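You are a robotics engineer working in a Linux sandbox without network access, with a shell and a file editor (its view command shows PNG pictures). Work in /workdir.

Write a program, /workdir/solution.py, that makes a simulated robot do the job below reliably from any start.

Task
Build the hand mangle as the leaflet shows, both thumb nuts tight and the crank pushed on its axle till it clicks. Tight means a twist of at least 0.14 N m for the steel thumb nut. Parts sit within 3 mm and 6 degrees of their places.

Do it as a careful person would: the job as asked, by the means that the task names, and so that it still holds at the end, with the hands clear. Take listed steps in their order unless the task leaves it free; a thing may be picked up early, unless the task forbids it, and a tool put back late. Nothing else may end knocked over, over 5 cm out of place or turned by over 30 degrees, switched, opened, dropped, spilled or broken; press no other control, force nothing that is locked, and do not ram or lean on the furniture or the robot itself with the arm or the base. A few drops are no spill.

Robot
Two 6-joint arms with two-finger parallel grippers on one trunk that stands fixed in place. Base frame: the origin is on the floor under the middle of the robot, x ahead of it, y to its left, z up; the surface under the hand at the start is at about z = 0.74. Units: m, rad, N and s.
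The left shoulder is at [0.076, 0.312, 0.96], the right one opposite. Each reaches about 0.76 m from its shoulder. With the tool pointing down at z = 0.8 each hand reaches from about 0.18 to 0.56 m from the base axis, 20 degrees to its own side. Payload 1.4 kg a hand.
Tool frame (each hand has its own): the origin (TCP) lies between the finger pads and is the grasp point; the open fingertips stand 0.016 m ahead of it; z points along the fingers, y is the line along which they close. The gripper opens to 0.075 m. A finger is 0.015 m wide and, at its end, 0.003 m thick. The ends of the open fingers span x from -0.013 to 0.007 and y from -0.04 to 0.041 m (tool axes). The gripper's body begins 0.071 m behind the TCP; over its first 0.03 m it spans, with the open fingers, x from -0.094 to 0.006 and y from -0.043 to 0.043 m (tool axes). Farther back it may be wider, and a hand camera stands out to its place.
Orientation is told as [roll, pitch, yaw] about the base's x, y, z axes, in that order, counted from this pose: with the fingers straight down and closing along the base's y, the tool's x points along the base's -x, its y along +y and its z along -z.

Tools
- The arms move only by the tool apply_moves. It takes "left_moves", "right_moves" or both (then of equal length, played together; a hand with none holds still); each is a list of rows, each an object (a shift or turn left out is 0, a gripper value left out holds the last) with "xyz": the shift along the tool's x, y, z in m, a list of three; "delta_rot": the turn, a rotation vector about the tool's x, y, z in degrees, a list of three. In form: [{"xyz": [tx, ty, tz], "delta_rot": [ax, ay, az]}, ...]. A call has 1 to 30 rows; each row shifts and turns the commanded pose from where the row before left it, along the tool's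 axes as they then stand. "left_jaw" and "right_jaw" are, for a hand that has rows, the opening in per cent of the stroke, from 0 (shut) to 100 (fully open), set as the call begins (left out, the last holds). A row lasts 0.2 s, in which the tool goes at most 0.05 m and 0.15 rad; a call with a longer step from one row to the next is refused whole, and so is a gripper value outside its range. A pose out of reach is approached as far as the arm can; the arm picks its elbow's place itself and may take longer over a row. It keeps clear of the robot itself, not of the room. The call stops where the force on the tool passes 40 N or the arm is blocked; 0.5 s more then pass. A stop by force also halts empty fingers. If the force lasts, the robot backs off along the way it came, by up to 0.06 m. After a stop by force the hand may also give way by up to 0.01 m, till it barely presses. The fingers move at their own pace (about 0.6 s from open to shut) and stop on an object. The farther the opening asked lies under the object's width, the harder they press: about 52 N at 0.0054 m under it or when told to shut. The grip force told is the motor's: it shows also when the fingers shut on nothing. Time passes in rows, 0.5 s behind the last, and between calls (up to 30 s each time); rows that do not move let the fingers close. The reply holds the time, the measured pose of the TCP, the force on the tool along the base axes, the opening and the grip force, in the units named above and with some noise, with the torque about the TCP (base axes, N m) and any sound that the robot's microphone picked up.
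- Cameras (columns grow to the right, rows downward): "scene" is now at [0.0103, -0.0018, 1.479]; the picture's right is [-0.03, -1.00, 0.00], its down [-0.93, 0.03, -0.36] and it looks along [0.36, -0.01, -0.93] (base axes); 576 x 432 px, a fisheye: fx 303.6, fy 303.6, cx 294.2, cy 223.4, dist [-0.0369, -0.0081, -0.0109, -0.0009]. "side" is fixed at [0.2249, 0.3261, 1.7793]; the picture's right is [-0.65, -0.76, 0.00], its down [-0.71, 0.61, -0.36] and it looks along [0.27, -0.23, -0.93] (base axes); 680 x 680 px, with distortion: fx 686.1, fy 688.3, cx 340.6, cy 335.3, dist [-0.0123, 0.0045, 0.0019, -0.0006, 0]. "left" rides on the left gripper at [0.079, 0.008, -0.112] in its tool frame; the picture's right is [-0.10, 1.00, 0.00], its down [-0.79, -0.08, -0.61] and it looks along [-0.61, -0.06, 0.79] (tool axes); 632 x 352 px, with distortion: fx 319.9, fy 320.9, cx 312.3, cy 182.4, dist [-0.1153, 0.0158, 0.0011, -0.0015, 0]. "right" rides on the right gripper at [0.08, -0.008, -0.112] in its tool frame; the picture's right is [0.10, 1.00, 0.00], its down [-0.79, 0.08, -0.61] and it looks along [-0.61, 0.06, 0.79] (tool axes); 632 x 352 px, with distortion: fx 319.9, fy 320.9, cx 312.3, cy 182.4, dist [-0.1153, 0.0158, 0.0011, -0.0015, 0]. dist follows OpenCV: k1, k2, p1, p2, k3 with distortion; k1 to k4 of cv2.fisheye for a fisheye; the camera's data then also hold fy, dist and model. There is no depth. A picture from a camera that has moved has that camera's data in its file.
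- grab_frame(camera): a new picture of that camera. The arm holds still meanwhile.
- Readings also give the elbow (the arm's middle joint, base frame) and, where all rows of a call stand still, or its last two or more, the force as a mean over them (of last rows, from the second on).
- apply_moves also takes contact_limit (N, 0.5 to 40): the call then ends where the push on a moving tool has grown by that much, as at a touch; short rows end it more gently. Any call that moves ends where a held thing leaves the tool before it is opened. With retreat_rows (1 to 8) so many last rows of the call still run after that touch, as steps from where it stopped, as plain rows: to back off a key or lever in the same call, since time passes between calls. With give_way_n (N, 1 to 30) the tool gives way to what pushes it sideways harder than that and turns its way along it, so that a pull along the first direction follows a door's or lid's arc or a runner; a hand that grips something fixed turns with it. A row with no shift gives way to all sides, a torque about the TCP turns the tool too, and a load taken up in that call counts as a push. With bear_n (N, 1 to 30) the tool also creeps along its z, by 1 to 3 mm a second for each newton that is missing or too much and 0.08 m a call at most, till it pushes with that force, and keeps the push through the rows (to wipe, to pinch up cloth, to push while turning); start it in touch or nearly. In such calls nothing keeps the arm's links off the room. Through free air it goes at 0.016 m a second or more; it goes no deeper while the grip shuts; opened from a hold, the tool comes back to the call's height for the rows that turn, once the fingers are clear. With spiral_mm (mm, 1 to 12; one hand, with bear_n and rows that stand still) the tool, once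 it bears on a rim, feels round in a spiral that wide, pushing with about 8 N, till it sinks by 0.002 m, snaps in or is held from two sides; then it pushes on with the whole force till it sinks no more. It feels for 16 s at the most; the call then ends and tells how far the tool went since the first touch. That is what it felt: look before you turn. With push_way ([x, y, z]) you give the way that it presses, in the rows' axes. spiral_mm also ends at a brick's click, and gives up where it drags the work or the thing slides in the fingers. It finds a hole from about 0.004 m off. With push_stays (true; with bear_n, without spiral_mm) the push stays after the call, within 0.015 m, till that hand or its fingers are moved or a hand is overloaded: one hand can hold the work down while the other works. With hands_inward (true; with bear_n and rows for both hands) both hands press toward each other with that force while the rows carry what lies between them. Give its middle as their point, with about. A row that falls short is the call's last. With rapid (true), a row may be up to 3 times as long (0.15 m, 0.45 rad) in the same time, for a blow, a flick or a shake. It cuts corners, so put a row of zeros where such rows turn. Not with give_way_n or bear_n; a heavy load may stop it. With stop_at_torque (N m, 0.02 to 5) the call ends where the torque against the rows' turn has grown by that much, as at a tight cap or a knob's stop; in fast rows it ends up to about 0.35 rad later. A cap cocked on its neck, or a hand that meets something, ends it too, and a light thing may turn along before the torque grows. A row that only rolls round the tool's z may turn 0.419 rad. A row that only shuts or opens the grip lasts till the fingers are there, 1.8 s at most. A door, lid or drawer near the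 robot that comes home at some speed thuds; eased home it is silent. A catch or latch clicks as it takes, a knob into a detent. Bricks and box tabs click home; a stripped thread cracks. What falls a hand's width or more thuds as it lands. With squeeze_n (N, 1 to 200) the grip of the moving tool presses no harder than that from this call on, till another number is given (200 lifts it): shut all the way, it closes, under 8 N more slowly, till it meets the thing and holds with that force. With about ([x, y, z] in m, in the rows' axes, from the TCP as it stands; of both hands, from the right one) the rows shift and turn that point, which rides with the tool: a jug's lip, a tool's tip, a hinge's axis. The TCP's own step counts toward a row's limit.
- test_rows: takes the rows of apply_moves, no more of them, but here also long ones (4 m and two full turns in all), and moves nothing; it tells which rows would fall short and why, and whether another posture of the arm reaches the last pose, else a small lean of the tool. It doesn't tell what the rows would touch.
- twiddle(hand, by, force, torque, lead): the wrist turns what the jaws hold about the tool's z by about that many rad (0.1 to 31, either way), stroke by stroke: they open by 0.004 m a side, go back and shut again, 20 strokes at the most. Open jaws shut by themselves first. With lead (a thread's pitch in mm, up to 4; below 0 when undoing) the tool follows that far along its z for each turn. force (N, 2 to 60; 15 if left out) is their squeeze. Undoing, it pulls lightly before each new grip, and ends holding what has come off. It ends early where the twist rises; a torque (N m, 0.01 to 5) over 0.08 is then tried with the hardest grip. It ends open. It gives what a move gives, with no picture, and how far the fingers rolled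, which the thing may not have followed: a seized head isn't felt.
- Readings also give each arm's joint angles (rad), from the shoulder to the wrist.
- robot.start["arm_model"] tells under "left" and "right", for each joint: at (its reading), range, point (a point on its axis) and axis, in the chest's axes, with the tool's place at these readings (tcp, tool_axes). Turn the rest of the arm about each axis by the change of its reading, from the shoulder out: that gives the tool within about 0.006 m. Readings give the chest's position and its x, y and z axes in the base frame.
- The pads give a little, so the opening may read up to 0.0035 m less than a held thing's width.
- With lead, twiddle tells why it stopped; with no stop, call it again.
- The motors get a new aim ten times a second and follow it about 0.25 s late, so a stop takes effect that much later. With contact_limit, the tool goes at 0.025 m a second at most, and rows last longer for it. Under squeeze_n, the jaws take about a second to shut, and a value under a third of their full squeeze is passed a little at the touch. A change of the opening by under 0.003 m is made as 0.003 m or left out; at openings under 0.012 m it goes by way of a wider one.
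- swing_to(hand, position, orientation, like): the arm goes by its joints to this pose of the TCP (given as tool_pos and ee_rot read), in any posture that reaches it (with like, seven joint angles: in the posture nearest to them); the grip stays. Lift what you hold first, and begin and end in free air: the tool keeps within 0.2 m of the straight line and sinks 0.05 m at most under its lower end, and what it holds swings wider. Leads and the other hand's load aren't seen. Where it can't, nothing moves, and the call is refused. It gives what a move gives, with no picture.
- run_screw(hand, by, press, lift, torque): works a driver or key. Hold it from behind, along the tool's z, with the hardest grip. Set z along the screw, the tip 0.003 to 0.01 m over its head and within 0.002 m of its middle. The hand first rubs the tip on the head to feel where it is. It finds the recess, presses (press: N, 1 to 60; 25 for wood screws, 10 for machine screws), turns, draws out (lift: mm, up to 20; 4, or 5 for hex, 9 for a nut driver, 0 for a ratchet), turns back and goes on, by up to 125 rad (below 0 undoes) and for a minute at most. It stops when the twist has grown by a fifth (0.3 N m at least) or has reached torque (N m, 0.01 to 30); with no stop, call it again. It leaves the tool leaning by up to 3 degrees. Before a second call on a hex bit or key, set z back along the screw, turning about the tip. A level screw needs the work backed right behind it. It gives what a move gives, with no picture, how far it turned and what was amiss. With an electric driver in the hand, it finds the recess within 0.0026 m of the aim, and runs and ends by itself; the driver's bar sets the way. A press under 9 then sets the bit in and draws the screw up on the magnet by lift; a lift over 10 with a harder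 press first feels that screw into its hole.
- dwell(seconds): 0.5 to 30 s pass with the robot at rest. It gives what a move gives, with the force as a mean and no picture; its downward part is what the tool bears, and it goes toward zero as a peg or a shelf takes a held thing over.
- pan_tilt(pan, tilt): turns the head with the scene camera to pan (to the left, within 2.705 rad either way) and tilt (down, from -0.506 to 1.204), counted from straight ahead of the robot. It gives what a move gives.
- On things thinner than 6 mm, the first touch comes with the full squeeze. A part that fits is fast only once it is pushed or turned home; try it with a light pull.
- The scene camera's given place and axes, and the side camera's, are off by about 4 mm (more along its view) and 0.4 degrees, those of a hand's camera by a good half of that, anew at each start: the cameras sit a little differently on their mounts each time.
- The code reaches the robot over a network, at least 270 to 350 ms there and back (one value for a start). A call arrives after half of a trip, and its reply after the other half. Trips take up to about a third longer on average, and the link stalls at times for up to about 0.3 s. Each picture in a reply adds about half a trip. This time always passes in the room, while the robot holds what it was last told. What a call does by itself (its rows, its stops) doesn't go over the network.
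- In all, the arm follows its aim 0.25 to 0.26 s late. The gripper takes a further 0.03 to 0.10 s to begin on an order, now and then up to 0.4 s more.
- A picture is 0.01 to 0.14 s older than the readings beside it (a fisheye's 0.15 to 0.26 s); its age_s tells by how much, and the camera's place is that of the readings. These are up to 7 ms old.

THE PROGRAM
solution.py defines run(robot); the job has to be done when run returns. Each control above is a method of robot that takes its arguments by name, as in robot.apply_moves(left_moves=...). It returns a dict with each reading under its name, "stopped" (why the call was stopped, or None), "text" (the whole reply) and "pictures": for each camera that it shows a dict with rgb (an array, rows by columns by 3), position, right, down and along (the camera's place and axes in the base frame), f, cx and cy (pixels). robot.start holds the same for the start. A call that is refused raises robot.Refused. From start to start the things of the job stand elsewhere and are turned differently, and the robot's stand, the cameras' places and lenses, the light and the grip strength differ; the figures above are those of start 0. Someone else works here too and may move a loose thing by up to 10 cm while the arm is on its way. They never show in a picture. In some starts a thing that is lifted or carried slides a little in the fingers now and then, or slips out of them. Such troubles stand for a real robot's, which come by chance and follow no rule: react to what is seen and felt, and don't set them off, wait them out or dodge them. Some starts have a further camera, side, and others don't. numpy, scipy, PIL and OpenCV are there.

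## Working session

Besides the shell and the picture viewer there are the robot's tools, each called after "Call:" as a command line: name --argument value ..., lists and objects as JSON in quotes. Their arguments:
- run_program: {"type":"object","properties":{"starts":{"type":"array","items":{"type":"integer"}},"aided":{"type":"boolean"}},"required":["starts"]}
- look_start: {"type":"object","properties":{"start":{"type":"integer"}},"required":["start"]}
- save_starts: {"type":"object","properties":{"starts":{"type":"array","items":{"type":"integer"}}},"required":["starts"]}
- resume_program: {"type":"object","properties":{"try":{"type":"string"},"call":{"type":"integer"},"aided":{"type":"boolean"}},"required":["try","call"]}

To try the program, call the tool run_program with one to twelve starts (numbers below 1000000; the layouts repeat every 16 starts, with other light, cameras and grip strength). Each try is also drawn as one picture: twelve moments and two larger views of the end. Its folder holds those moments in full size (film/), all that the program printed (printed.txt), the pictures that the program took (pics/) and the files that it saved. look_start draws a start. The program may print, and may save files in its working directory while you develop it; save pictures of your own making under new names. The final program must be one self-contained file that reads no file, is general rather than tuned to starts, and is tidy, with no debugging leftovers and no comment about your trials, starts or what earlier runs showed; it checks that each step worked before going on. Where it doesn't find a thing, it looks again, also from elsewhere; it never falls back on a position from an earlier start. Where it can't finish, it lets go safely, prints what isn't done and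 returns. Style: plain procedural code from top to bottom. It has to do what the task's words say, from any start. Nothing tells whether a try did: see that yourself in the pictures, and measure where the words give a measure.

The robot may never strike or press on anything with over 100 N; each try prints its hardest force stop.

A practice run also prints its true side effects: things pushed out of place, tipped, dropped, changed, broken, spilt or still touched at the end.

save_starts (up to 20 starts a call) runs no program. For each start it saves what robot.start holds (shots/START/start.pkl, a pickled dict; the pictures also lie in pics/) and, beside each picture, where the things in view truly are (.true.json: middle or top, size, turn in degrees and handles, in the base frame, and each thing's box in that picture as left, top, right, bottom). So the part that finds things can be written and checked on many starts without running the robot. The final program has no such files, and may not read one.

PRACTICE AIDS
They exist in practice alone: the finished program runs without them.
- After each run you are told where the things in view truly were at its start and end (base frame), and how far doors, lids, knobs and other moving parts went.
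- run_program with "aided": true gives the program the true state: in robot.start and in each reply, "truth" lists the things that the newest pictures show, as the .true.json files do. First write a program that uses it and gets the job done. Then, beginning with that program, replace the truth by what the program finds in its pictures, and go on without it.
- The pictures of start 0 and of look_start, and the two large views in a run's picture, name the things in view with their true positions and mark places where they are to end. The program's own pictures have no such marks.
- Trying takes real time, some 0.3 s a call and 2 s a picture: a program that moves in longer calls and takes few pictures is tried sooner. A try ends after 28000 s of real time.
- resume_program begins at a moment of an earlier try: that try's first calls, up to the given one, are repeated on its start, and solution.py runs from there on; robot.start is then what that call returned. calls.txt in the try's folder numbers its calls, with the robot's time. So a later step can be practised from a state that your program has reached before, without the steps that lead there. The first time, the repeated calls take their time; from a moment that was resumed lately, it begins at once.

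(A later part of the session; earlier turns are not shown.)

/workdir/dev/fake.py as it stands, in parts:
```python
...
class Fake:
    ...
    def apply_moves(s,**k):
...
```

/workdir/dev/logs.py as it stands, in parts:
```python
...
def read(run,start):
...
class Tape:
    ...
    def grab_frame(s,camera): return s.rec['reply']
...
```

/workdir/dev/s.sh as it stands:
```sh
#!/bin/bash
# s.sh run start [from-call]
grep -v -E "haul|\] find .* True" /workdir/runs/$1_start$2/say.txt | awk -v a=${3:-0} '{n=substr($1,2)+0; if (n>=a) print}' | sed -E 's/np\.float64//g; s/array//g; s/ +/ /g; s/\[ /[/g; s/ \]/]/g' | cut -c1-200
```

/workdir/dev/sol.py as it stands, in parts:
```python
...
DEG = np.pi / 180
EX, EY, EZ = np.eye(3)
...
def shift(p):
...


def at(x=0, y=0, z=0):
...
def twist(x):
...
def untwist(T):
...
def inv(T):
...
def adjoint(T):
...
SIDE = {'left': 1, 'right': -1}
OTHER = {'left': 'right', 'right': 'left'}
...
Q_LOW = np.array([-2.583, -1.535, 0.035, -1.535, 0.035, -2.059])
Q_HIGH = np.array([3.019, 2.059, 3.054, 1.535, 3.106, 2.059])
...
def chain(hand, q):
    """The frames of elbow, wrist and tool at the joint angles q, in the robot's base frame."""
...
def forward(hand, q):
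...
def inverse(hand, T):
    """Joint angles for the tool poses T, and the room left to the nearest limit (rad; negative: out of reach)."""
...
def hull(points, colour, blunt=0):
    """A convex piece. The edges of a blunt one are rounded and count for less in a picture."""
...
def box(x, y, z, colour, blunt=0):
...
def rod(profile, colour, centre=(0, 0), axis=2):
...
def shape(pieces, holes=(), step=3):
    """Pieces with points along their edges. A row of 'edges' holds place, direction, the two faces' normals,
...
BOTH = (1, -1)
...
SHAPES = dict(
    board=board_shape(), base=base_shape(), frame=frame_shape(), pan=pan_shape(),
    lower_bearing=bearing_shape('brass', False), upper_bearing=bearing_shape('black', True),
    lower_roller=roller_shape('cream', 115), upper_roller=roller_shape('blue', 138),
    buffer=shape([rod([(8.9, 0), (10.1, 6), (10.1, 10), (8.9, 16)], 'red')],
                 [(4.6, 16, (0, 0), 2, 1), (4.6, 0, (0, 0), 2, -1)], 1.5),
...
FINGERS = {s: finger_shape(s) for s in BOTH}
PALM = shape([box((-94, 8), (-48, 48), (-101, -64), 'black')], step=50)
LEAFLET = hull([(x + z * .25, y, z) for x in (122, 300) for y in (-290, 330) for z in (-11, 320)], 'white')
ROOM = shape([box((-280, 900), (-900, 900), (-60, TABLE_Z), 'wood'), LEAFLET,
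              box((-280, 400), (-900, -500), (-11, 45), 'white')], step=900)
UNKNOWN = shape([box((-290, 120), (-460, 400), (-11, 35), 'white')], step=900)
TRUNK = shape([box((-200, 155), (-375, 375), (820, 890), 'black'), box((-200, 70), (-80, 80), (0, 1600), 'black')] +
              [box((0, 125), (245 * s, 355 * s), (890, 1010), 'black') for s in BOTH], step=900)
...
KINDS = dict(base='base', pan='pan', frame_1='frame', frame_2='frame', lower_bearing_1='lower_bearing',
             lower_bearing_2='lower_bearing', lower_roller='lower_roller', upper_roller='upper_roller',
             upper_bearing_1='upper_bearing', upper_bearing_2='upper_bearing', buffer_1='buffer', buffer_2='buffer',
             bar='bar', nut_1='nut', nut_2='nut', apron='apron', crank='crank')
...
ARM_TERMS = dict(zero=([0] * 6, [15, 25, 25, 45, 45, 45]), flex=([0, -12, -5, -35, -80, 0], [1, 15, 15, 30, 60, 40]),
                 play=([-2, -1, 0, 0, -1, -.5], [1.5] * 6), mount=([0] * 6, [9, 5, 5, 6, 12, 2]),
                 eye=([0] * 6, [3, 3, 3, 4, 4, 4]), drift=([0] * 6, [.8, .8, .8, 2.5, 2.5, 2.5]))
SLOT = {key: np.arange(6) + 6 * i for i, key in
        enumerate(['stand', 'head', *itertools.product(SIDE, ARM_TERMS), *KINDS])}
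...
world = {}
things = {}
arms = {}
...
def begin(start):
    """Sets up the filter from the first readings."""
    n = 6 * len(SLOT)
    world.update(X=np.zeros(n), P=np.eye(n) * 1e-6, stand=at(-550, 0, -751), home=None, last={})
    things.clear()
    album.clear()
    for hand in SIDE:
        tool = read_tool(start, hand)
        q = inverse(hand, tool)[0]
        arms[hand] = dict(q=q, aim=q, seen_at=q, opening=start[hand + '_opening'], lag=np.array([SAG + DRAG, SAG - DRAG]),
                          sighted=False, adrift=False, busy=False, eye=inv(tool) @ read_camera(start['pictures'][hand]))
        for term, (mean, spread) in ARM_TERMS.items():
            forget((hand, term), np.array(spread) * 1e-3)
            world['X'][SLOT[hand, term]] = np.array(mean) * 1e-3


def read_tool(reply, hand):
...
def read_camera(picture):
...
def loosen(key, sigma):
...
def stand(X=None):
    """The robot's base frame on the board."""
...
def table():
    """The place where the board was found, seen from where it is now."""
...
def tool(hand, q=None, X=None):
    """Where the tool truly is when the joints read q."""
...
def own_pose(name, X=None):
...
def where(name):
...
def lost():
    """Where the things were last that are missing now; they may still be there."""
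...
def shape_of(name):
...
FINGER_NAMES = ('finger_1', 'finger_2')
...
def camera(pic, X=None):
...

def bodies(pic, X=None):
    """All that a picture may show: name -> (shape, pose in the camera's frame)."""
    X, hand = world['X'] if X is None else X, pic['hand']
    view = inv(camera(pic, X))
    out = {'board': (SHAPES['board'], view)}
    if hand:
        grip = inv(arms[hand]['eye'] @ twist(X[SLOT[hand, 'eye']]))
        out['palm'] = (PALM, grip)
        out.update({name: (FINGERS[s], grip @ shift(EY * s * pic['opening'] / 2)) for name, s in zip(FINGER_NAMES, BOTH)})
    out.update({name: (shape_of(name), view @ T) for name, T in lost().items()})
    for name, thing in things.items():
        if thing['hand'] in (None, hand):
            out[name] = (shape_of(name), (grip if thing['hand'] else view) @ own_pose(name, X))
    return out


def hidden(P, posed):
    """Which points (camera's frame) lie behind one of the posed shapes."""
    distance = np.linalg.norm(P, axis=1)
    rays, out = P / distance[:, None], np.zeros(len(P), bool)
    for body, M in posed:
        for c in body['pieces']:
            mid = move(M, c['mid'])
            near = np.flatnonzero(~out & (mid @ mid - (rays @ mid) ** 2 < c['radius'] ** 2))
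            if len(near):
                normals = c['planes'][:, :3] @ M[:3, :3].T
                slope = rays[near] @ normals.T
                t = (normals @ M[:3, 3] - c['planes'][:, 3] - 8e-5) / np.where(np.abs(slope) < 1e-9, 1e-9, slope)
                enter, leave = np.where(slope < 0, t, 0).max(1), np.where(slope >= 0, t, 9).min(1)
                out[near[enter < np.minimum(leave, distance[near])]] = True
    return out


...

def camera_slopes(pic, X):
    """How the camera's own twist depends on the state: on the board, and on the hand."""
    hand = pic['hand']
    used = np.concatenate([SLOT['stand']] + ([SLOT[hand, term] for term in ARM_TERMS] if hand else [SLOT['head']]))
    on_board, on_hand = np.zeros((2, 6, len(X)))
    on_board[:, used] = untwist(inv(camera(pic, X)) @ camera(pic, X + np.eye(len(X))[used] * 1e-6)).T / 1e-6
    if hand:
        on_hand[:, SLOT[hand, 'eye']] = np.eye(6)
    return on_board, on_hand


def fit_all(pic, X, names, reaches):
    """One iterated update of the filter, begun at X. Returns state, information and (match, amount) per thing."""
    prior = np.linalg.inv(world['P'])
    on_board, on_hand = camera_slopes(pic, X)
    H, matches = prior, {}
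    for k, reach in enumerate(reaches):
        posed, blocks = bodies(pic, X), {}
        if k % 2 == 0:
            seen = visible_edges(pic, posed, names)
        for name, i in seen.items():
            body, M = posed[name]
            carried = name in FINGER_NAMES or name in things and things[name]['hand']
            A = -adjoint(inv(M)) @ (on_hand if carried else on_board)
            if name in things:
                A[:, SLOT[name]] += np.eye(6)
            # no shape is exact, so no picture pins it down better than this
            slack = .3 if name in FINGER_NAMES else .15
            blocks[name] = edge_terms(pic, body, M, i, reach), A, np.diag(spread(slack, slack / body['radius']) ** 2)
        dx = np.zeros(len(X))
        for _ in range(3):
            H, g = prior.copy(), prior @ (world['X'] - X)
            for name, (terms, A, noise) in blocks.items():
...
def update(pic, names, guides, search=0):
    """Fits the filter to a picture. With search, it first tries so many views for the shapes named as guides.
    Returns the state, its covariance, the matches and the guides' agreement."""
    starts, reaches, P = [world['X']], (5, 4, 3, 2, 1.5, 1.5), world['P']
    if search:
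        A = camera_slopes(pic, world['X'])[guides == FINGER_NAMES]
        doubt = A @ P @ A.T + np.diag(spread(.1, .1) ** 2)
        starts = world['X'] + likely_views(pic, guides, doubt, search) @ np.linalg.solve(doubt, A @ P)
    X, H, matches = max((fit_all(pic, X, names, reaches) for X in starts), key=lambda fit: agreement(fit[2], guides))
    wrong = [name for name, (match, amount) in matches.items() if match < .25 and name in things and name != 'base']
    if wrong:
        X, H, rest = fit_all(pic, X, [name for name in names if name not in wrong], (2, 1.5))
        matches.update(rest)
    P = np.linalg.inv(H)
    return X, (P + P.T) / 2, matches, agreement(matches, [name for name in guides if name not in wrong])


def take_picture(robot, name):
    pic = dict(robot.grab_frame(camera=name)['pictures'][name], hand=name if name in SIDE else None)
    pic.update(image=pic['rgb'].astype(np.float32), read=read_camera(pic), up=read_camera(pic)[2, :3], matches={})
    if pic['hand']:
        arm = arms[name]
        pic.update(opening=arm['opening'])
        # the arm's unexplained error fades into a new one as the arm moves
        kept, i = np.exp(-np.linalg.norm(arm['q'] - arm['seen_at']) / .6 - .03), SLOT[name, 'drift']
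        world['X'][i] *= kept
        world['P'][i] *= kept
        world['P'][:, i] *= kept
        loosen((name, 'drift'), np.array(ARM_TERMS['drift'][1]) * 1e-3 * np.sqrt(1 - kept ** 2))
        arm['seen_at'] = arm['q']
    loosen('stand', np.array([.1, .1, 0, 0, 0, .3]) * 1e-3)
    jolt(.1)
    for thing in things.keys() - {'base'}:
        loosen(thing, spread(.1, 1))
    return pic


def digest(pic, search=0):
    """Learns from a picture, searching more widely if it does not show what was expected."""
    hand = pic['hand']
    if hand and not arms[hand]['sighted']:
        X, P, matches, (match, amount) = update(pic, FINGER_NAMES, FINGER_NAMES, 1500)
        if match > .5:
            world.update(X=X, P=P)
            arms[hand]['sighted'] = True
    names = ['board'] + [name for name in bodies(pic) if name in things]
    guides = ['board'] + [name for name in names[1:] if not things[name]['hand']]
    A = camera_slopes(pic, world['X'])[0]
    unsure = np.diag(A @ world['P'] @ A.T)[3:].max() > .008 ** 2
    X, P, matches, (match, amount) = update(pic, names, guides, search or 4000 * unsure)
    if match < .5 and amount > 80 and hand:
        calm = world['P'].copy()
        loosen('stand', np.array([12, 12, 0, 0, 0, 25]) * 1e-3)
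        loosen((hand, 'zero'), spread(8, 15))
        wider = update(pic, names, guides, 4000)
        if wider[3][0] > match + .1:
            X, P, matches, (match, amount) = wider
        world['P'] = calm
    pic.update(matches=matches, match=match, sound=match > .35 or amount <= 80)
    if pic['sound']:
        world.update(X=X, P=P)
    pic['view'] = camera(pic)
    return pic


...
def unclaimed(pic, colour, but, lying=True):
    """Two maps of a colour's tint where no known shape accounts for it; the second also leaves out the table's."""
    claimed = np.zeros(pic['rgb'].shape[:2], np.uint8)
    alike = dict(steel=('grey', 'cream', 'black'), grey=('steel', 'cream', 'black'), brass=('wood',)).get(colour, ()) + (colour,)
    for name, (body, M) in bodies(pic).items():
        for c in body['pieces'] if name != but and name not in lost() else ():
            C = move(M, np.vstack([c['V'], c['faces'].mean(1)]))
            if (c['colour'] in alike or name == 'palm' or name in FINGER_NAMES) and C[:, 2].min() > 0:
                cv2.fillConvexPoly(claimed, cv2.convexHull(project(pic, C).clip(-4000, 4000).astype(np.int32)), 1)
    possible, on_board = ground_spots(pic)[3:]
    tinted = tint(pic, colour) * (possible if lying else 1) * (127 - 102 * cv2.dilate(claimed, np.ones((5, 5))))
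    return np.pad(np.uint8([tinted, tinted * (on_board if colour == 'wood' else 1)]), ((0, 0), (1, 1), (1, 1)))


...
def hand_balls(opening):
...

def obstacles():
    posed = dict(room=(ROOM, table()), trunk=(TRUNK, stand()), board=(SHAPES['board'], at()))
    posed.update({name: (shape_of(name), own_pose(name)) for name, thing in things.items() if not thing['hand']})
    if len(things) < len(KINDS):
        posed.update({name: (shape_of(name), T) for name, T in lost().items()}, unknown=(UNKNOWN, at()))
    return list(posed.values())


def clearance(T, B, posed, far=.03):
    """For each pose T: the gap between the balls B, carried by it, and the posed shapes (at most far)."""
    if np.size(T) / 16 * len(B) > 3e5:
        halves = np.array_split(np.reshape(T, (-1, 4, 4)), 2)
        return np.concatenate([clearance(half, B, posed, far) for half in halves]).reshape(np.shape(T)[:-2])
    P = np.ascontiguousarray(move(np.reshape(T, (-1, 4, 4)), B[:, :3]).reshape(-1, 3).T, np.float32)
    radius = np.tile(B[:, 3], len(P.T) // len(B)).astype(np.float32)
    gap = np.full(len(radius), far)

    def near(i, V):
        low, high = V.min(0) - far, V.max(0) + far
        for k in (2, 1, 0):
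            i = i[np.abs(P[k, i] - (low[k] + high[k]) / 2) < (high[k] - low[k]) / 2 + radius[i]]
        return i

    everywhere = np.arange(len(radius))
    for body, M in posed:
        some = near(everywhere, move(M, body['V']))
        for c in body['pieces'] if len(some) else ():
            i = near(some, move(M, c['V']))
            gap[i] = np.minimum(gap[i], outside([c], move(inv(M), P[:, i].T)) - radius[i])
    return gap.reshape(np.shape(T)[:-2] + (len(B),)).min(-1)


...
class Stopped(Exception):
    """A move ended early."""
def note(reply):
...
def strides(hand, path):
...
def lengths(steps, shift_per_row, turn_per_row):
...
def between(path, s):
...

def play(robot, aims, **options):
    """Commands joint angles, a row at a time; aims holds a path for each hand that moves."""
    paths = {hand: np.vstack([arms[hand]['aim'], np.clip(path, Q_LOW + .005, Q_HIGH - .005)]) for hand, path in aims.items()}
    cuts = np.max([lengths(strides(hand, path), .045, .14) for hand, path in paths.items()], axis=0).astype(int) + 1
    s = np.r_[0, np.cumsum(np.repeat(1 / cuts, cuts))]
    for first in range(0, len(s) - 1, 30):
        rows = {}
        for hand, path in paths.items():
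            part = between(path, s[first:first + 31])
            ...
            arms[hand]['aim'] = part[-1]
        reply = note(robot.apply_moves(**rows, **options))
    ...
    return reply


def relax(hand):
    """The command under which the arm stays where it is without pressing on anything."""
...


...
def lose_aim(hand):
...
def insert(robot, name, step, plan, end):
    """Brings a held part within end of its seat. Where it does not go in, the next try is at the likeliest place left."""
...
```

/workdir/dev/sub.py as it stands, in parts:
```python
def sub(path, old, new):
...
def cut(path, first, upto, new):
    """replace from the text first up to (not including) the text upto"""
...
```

View /workdir/v/a.png

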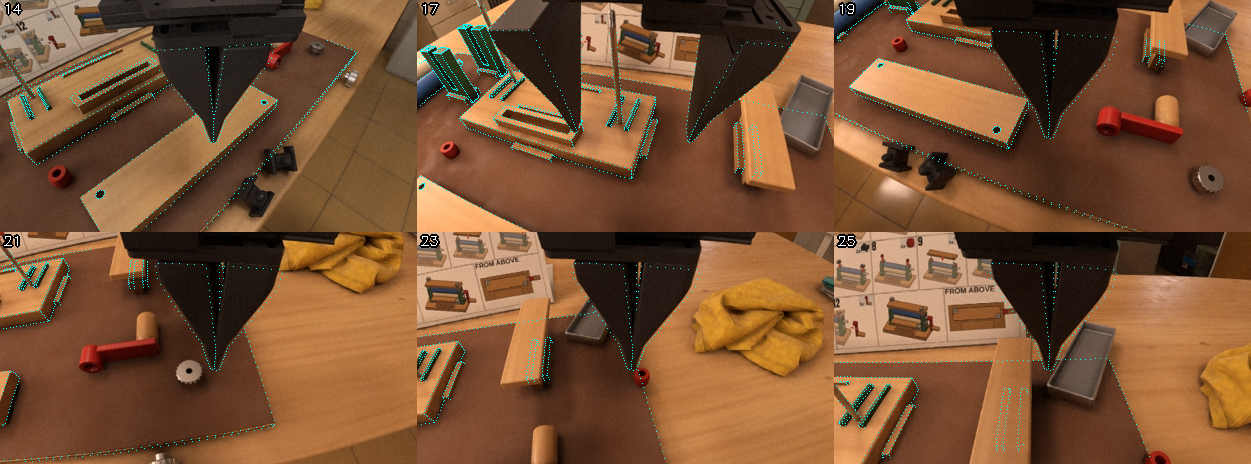

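```bash
cd /workdir
cd dev; python3 t_n.py 014 12 50,53,59 0.66 | cut -c1-200; cp ../v/a.png ../v/b.png; python3 t_k.py 014 12 49 59 | cut -c1-130;  python3 t_k.py 014 5 60 66 | cut -c1-130; python3 t_w.py 014 3 92,-312,28 30 90
```

```text
53 0.74 {'board': (0.86, 197), 'base': (0.72, 186), 'frame_1': (0.9, 14), 'frame_2': (0.88, 115), 'bar': (0.95, 28), 'pan': (0.45, 144), 'crank': (0.83, 67), 'nut_1': (0.95, 22), 'apron': (0.4, 45)}
53 0.74 {'board': (0.86, 197), 'base': (0.72, 186), 'frame_1': (0.9, 14), 'frame_2': (0.88, 115), 'bar': (0.95, 28), 'pan': (0.45, 144), 'crank': (0.83, 67), 'nut_1': (0.95, 22), 'apron': (0.4, 45)}
59 0.71 {'board': (0.78, 192), 'base': (0.72, 179), 'frame_1': (0.79, 38), 'frame_2': (0.87, 110), 'bar': (0.7, 40), 'pan': (0.47, 139), 'crank': (0.81, 110), 'nut_1': (0.79, 38), 'apron': (0.39, 37)}
 49  130.2 apply r n12 p[  -2.6 -248.3   61.4] lag[  3 -34  34   3   9  11] F[-4.3 -0.6  0.4] o54.0 g0   
 50  132.5 apply r n6 p[  -0.1 -247.4   62.8] lag[  3 -28  18  10  10   9] F[-4.2 -0.7  1.2] o39.8 g56  {'right_jaw': 0.0, 'squeez
 51  134.5 apply r n6 p[  -0.5 -247.5   93.1] lag[ 3 33 25 -9  9  9] F[ 0.4  0.1 -2.2] o39.8 g56   
 52  137.2 apply r n9 p[-137.6 -170.2   97.8] lag[ -5  30 -10  26 -20 -13] F[ 2.7  0.7 -0.3] o39.8 g56   
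 53  137.2 PIC right
 54  141.2 apply r n10 p[-138.3 -171.6   66.8] lag[ -7 -18  -8  22 -17 -10] F[ 0.7 -0.3  0.6] o39.8 g56   
 55  142.7 apply r n3 p[-137.4 -170.4   62.5] lag[ -7 -19 -14  32   6   8] F[-0.6 -0.5  2. ] o39.8 g56   
 56  143.9 apply r n2 p[-137.9 -170.7   62.4] lag[-3  1 10  4 -3 -1] F[-1.6 -0.1  0.4] o39.8 g56   
 57  145.4 apply r n2 p[-137.8 -170.8   62.6] lag[-3  0 12  2 -2 -1] F[-0.3 -0.8 -0.8] o53.8 g0  {'right_jaw': 71.5} 
 58  147.6 apply r n6 p[-154.8 -169.7   95.8] lag[ -5  18  -7 -18 -13 -10] F[2.7 1.6 0.3] o53.8 g0   
 59  147.6 PIC right
 60  220.2 PIC right
 61  224.4 apply r n13 p[   0.3 -255.3   62.9] lag[ -3 -27  -8   8  -9  -6] F[-0.7 -0.9  1. ] o53.4 g0   
 62  228.3 apply r n15 p[  -1.3 -255.4   60.1] lag[ -4 -18 -19  15 -12  -8] F[-0.7 -0.8  2.2] o53.4 g0   
 63  230.6 apply r n6 p[  -1.2 -255.4   59.9] lag[ -4 -17 -19  15 -11  -6] F[ 0.3 -0.1  5.3] o39.3 g52  {'right_jaw': 0.0, 'squeez
 64  232.8 apply r n6 p[  -5.  -255.9   83.5] lag[ -4  48  -3   4 -10  -7] F[-0.2 -0.9 -2.5] o39.3 g52   
 65  235.4 apply r n9 p[ -75.4 -200.6  106. ] lag[-123  215 -378  205  -33 -131] F[-0.1 -0.3 -0.3] o0.0 g38   stopped in row 5 (ri
 66  236.9 dwell l n0 p[-249.8  508.3  263.3] lag[ 0 12 -2 -3  8  5] F[ 0.9 -0.5  0. ] o0.0 g39  {'seconds': 0.6} 
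```

View /workdir/v/b.png

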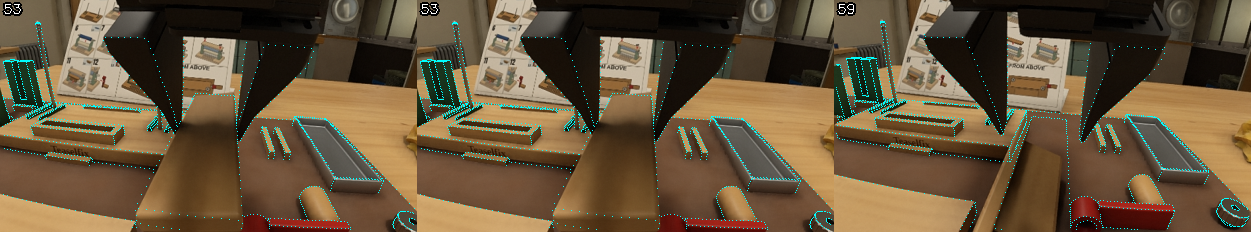

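View /workdir/v/a.png

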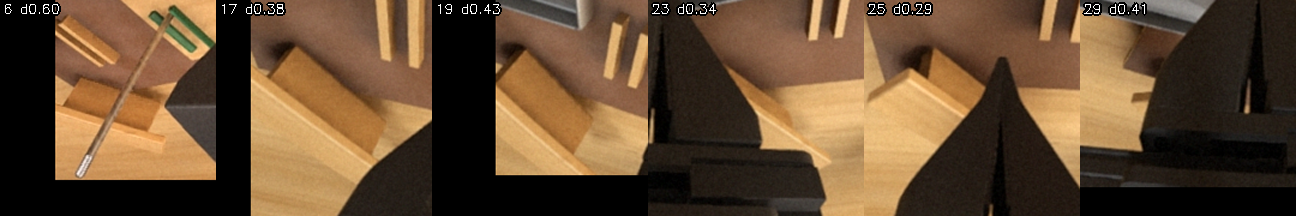

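```bash
cd /workdir && cp -r src /tmp/src_014 && cd dev && cat > /tmp/e.py <<'E'
from sub import *
# ---- shapes of the arm
sub('src/b_shapes.py',"LEAFLET = hull(","""WRIST = shape([rod([(40, -101), (52, -150), (52, -260)], 'black', (-44, 0)), box((0, 100), (-18, 18), (-140, -104), 'black')], step=900)
FOREARM = shape([hull([(x, y, x / 4 + z) for x in (-40, 290) for y in (-48, 48) for z in (-55, 55)], 'white')], step=900)
LEAFLET = hull(""")
cut('src/c_belief.py',"def obstacles():","def clearance(",'''def arm_bodies(hand, q=None):
    """An arm's shapes, posed on the board."""
    T, elbow = tool(hand, q), chain(hand, arms[hand]['q'] if q is None else q)[0]
    fingers = [(FINGERS[s], T @ shift(EY * s * arms[hand]['opening'] / 2)) for s in BOTH]
    return [(PALM, T), (WRIST, T), (FOREARM, stand() @ elbow), *fingers]


def obstacles(hand):
    """All that a hand has to keep clear of."""
    posed = dict(room=(ROOM, table()), trunk=(TRUNK, stand()), board=(SHAPES['board'], at()))
    posed.update({name: (shape_of(name), where(name)) for name, thing in things.items() if thing['hand'] != hand})
    if len(things) < len(KINDS):
        posed.update({name: (shape_of(name), T) for name, T in lost().items()}, unknown=(UNKNOWN, at()))
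    return list(posed.values())


''')
sub('src/c_belief.py',"sighted=False, adrift=False, busy=False, eye=inv(tool) @ read_camera(start['pictures'][hand]))",
 "sighted=False, adrift=False, busy=False, lens=start['pictures'][hand],\n                          eye=inv(tool) @ read_camera(start['pictures'][hand]))")
# ---- seeing things in the other hand
cut('src/d_seeing.py',"def bodies(pic, X=None):","def hidden(",'''def camera_on(pic, carrier, X):
    """The camera's pose on the board (carrier None) or in a hand's tool."""
    if carrier is None:
        return camera(pic, X)
    if carrier == pic['hand']:
        return arms[carrier]['eye'] @ twist(X[..., SLOT[carrier, 'eye']])
    return inv(tool(carrier, X=X)) @ camera(pic, X)


def carrier_of(pic, name):
    return pic['hand'] if name in FINGER_NAMES else things[name]['hand'] if name in things else None


def bodies(pic, X=None):
    """All that a picture may show: name -> (shape, pose in the camera's frame)."""
    X, hand = world['X'] if X is None else X, pic['hand']
    seen = {carrier: inv(camera_on(pic, carrier, X)) for carrier in {None, hand, *(thing['hand'] for thing in things.values())}}
    out = {'board': (SHAPES['board'], seen[None])}
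    if hand:
        out['palm'] = (PALM, seen[hand])
        out.update({name: (FINGERS[s], seen[hand] @ shift(EY * s * pic['opening'] / 2)) for name, s in zip(FINGER_NAMES, BOTH)})
    out.update({('arm', k): (body, seen[None] @ T) for k, (body, T) in enumerate(pic['other_arm'])})
    out.update({name: (shape_of(name), seen[None] @ T) for name, T in lost().items()})
    out.update({name: (shape_of(name), seen[thing['hand']] @ own_pose(name, X)) for name, thing in things.items()})
    return out


''')
cut('src/d_seeing.py',"def camera_slopes(pic, X):","def fit_all(",'''def camera_slopes(pic, carrier, X):
    """How the camera's twist on a carrier depends on the state."""
    keys = ['stand', 'head'] + [(hand, term) for hand in {pic['hand'], carrier} - {None} for term in ARM_TERMS]
    used, slopes = np.concatenate([SLOT[key] for key in keys]), np.zeros((6, len(X)))
    slopes[:, used] = untwist(inv(camera_on(pic, carrier, X)) @ camera_on(pic, carrier, X + np.eye(len(X))[used] * 1e-6)).T / 1e-6
    return slopes


''')
sub('src/d_seeing.py',"    on_board, on_hand = camera_slopes(pic, X)\n","    slopes = {carrier: camera_slopes(pic, carrier, X) for carrier in {carrier_of(pic, name) for name in names}}\n")
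sub('src/d_seeing.py',"""            carried = name in FINGER_NAMES or name in things and things[name]['hand']
            A = -adjoint(inv(M)) @ (on_hand if carried else on_board)
""","""            A = -adjoint(inv(M)) @ slopes[carrier_of(pic, name)]
""")
sub('src/d_seeing.py',"A = camera_slopes(pic, world['X'])[guides == FINGER_NAMES]","A = camera_slopes(pic, carrier_of(pic, guides[0]), world['X'])")
sub('src/d_seeing.py',"A = camera_slopes(pic, world['X'])[0]","A = camera_slopes(pic, None, world['X'])")
cut('src/d_seeing.py',"def take_picture(robot, name):","    loosen('stand', np.array([.1, .1, 0",'''def take_picture(robot, name):
    hand = name if name in SIDE else None
    pic = dict(robot.grab_frame(camera=name)['pictures'][name], hand=hand, other_arm=[], matches={})
    pic.update(image=pic['rgb'].astype(np.float32), read=read_camera(pic), up=read_camera(pic)[2, :3])
    if hand:
        pic.update(opening=arms[hand]['opening'], other_arm=arm_bodies(OTHER[hand]))
    for hand, arm in arms.items():
        # an arm's unexplained error fades into a new one as the arm moves
        kept, i = np.exp(-np.linalg.norm(arm['q'] - arm['seen_at']) / .6 - .02), SLOT[hand, 'drift']
        world['X'][i] *= kept
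        world['P'][i] *= kept
        world['P'][:, i] *= kept
        loosen((hand, 'drift'), np.array(ARM_TERMS['drift'][1]) * 1e-3 * np.sqrt(1 - kept ** 2))
        arm['seen_at'] = arm['q']
''')
sub('src/d_spotting.py',"if (c['colour'] in alike or name == 'palm' or name in FINGER_NAMES) and C[:, 2].min() > 0:","if (c['colour'] in alike or name not in ('board', *KINDS)) and C[:, 2].min() > 0:")
# ---- rows are rounded by the robot
cut('src/e_moving.py',"def play(robot, aims, **options):","def relax(hand):",'''def rows_along(hand, path):
    """Rows that take the command along a path. The robot rounds each row, and the next one makes up for that."""
    T, rows = forward(hand, arms[hand]['aim']), []
    for goal in forward(hand, path):
        x = untwist(inv(T) @ goal)
        xyz, degrees = x[:3].round(4), (x[3:] / DEG).round(2)
        rows.append(dict(xyz=xyz.tolist(), delta_rot=degrees.tolist()))
        T = T @ twist(np.r_[xyz, degrees * DEG])
    arms[hand]['aim'] = inverse(hand, T)[0]
    return rows


def play(robot, aims, **options):
    """Commands joint angles, a row at a time; aims holds a path for each hand that moves."""
    paths = {hand: np.vstack([arms[hand]['aim'], np.clip(path, Q_LOW + .005, Q_HIGH - .005)]) for hand, path in aims.items()}
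    cuts = np.max([lengths(strides(hand, path), .045, .14) for hand, path in paths.items()], axis=0).astype(int) + 1
    s = np.cumsum(np.repeat(1 / cuts, cuts))
    for first in range(0, len(s), 30):
        rows = {hand + '_moves': rows_along(hand, between(path, s[first:first + 30])) for hand, path in paths.items()}
        reply = note(robot.apply_moves(**rows, **options))
        if reply['stopped']:
            for hand in aims:
                lose_aim(hand)
            raise Stopped(reply['stopped'])
    return reply


''')
E
PYTHONPATH=. python3 /tmp/e.py; cat > /tmp/a.py <<'E'
import sys; sys.path.insert(0,'/workdir/dev')
import numpy as np,logs
from sol import *
np.set_printoptions(precision=3,suppress=True,linewidth=200)
# clearance of the commanded poses to the trunk, and whether the arm followed
import glob
for f in sorted(glob.glob('/workdir/runs/01[24]_start*'))+sorted(glob.glob('/workdir/runs/00[78]_start*')):
  run,st=f.split('/')[-1].split('_start')
  for r in logs.read(run,st+'/../'+run+'_start'+st):
    if r['kind']=='move' and r['name']=='apply_moves' and not r['reply']['stopped']:
      for k in r['rows']:
        h=k[:-6];q=inverse(h,read_tool(r['reply'],h))[0];a=r['aims'][h]
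        g=[clearance(forward(h,x),hand_balls(r['reply'][h+'_opening']),[(dict(TRUNK,pieces=[c]),at())],.1)*1e3 for x in (a,q) for c in TRUNK['pieces']]
        if min(g)<22 or np.abs(q-a).max()>.3: print(run,st,r['call'],h,np.round(g),np.abs(q-a).max().round(2),forward(h,q)[:3,3])
E
python3 /tmp/a.py | head -40
```

```text
012 1 41 left [  6.  91. 100. 100.   7.  92. 100. 100.] 0.02 [0.304 0.08  0.812]
012 1 42 left [ 15. 100. 100. 100.  15. 100. 100. 100.] 0.02 [0.314 0.078 0.795]
012 1 106 left [ 15. 100.  45. 100.  44. 100.  74. 100.] 0.13 [0.356 0.315 0.772]
012 1 107 left [  6. 100.  36. 100.  35. 100.  65. 100.] 0.12 [0.347 0.317 0.772]
012 1 111 left [ 16. 100.  46. 100.  21. 100.  51. 100.] 0.02 [0.333 0.32  0.804]
012 1 252 left [ 13. 100.  28. 100.  16. 100.  30. 100.] 0.04 [0.259 0.222 0.795]
012 1 254 left [ 20. 100.  35. 100.  22. 100.  37. 100.] 0.03 [0.263 0.201 0.777]
012 1 255 left [ 21. 100.  37. 100.  24. 100.  39. 100.] 0.04 [0.265 0.202 0.777]
012 1 256 left [ 21. 100.  37. 100.  24. 100.  39. 100.] 0.04 [0.265 0.202 0.777]
012 7 357 left [ 15. 100.  45. 100.  31. 100.  61. 100.] 0.08 [0.344 0.381 0.774]
012 7 361 left [ 13. 100.  43. 100.  16. 100.  46. 100.] 0.01 [0.33  0.386 0.808]
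012 7 882 left [ 20.  80. 100.  26.  21.  81. 100.  29.] 0.05 [ 0.192 -0.18   0.881]
012 7 952 left [  9.  65.  50. 100.  12.  68.  47. 100.] 0.02 [0.273 0.162 0.844]
012 7 953 left [  9.  65.  50. 100.  11.  68.  47. 100.] 0.02 [0.271 0.161 0.843]
012 7 954 left [ 10.  65.  50. 100.  12.  69.  46. 100.] 0.02 [0.272 0.162 0.844]
012 7 955 left [ 10.  65.  50. 100.  12.  69.  46. 100.] 0.03 [0.272 0.16  0.844]
014 1 41 left [  8.  93. 100. 100.   9.  94. 100. 100.] 0.02 [0.306 0.078 0.814]
014 1 42 left [ 14.  99. 100. 100.  16. 100. 100. 100.] 0.02 [0.314 0.077 0.796]
014 1 99 left [  8. 100.  38. 100.  34. 100.  64. 100.] 0.1 [0.346 0.317 0.772]
014 1 103 left [ 11. 100.  41. 100.  16. 100.  46. 100.] 0.02 [0.328 0.318 0.803]
014 1 198 left [ 14. 100.  13. 100.  12. 100.  16. 100.] 0.03 [0.246 0.232 0.816]
014 1 199 left [ 10. 100.  24. 100.  13. 100.  28. 100.] 0.04 [0.257 0.223 0.798]
014 1 201 left [ 15. 100.  30. 100.  18. 100.  33. 100.] 0.05 [0.259 0.202 0.778]
014 1 202 left [ 15. 100.  30. 100.  18. 100.  33. 100.] 0.05 [0.26  0.202 0.778]
014 1 203 left [ 21. 100.  31. 100.  16. 100.  30. 100.] 0.01 [0.249 0.206 0.807]
014 12 144 left [ 11. 100.  41. 100.  35. 100.  65. 100.] 0.12 [0.346 0.317 0.769]
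014 12 148 left [ 14. 100.  44. 100.  20. 100.  50. 100.] 0.02 [0.332 0.319 0.802]
014 12 284 left [ 16. 100.  46. 100.  19. 100.  49. 100.] 0.02 [0.274 0.226 0.8  ]
014 12 286 left [ 14.  99.  44. 100.  18. 100.  48. 100.] 0.02 [0.271 0.225 0.773]
014 12 287 left [ 14.  99.  44. 100.  18. 100.  48. 100.] 0.02 [0.271 0.225 0.772]
014 12 288 left [ 21. 100.  51. 100.  20. 100.  50. 100.] 0.03 [0.277 0.224 0.812]
014 12 435 right [ 18.  92. 100.  37.  18.  95. 100.  40.] 0.02 [ 0.222 -0.207  0.829]
014 12 436 right [ 16.  94. 100.  39.  17.  95. 100.  40.] 0.01 [ 0.22  -0.206  0.806]
014 12 438 right [ 11.  95. 100.  40.  12.  96. 100.  41.] 0.01 [ 0.219 -0.207  0.778]
014 12 439 right [ 11.  95. 100.  40.  12.  95. 100.  40.] 0.02 [ 0.219 -0.207  0.778]
014 12 440 right [ 25.  98. 100.  43.  20.  97. 100.  42.] 0.01 [ 0.225 -0.204  0.815]
014 12 527 right [ 18.  99. 100.  44.  14.  97. 100.  42.] 0.04 [ 0.215 -0.208  0.809]
014 12 529 right [ 13.  97. 100.  42.  11.  94. 100.  39.] 0.03 [ 0.22  -0.203  0.787]
014 12 530 right [ 12.  96. 100.  41.   8.  93. 100.  38.] 0.04 [ 0.216 -0.204  0.778]
014 12 531 right [ 11.  95. 100.  40.   7.  91. 100.  36.] 0.03 [ 0.216 -0.202  0.778]Traceback (most recent call last):
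  File "/tmp/e.py", line 6, in <module>
    cut('src/c_belief.py',"def obstacles():","def clearance(",'''def arm_bodies(hand, q=None):
    ~~~^^^^^^^^^^^^^^^^^^^^^^^^^^^^^^^^^^^^^^^^^^^^^^^^^^^^^^^^^^^^^^^^^^^^^^^^^^^^^^^^^^^^^^^
        """An arm's shapes, posed on the board."""
        ^^^^^^^^^^^^^^^^^^^^^^^^^^^^^^^^^^^^^^^^^^
    ...<13 lines>...
    
    
    ''')
    ^^^^
  File "/workdir/dev/sub.py", line 7, in cut
    s=open(path).read(); assert s.count(first)==1,(path,first,s.count(first)); a=s.index(first); b=s.index(upto,a+1) if upto else len(s); open(path,'w').write(s[:a]+new+s[b:])
                                ^^^^^^^^^^^^^^^^^
AssertionError: ('/workdir/src/c_belief.py', 'def obstacles():', 0)
Exception ignored on flushing sys.stdout:
BrokenPipeError: [Errno 32] Broken pipe
```

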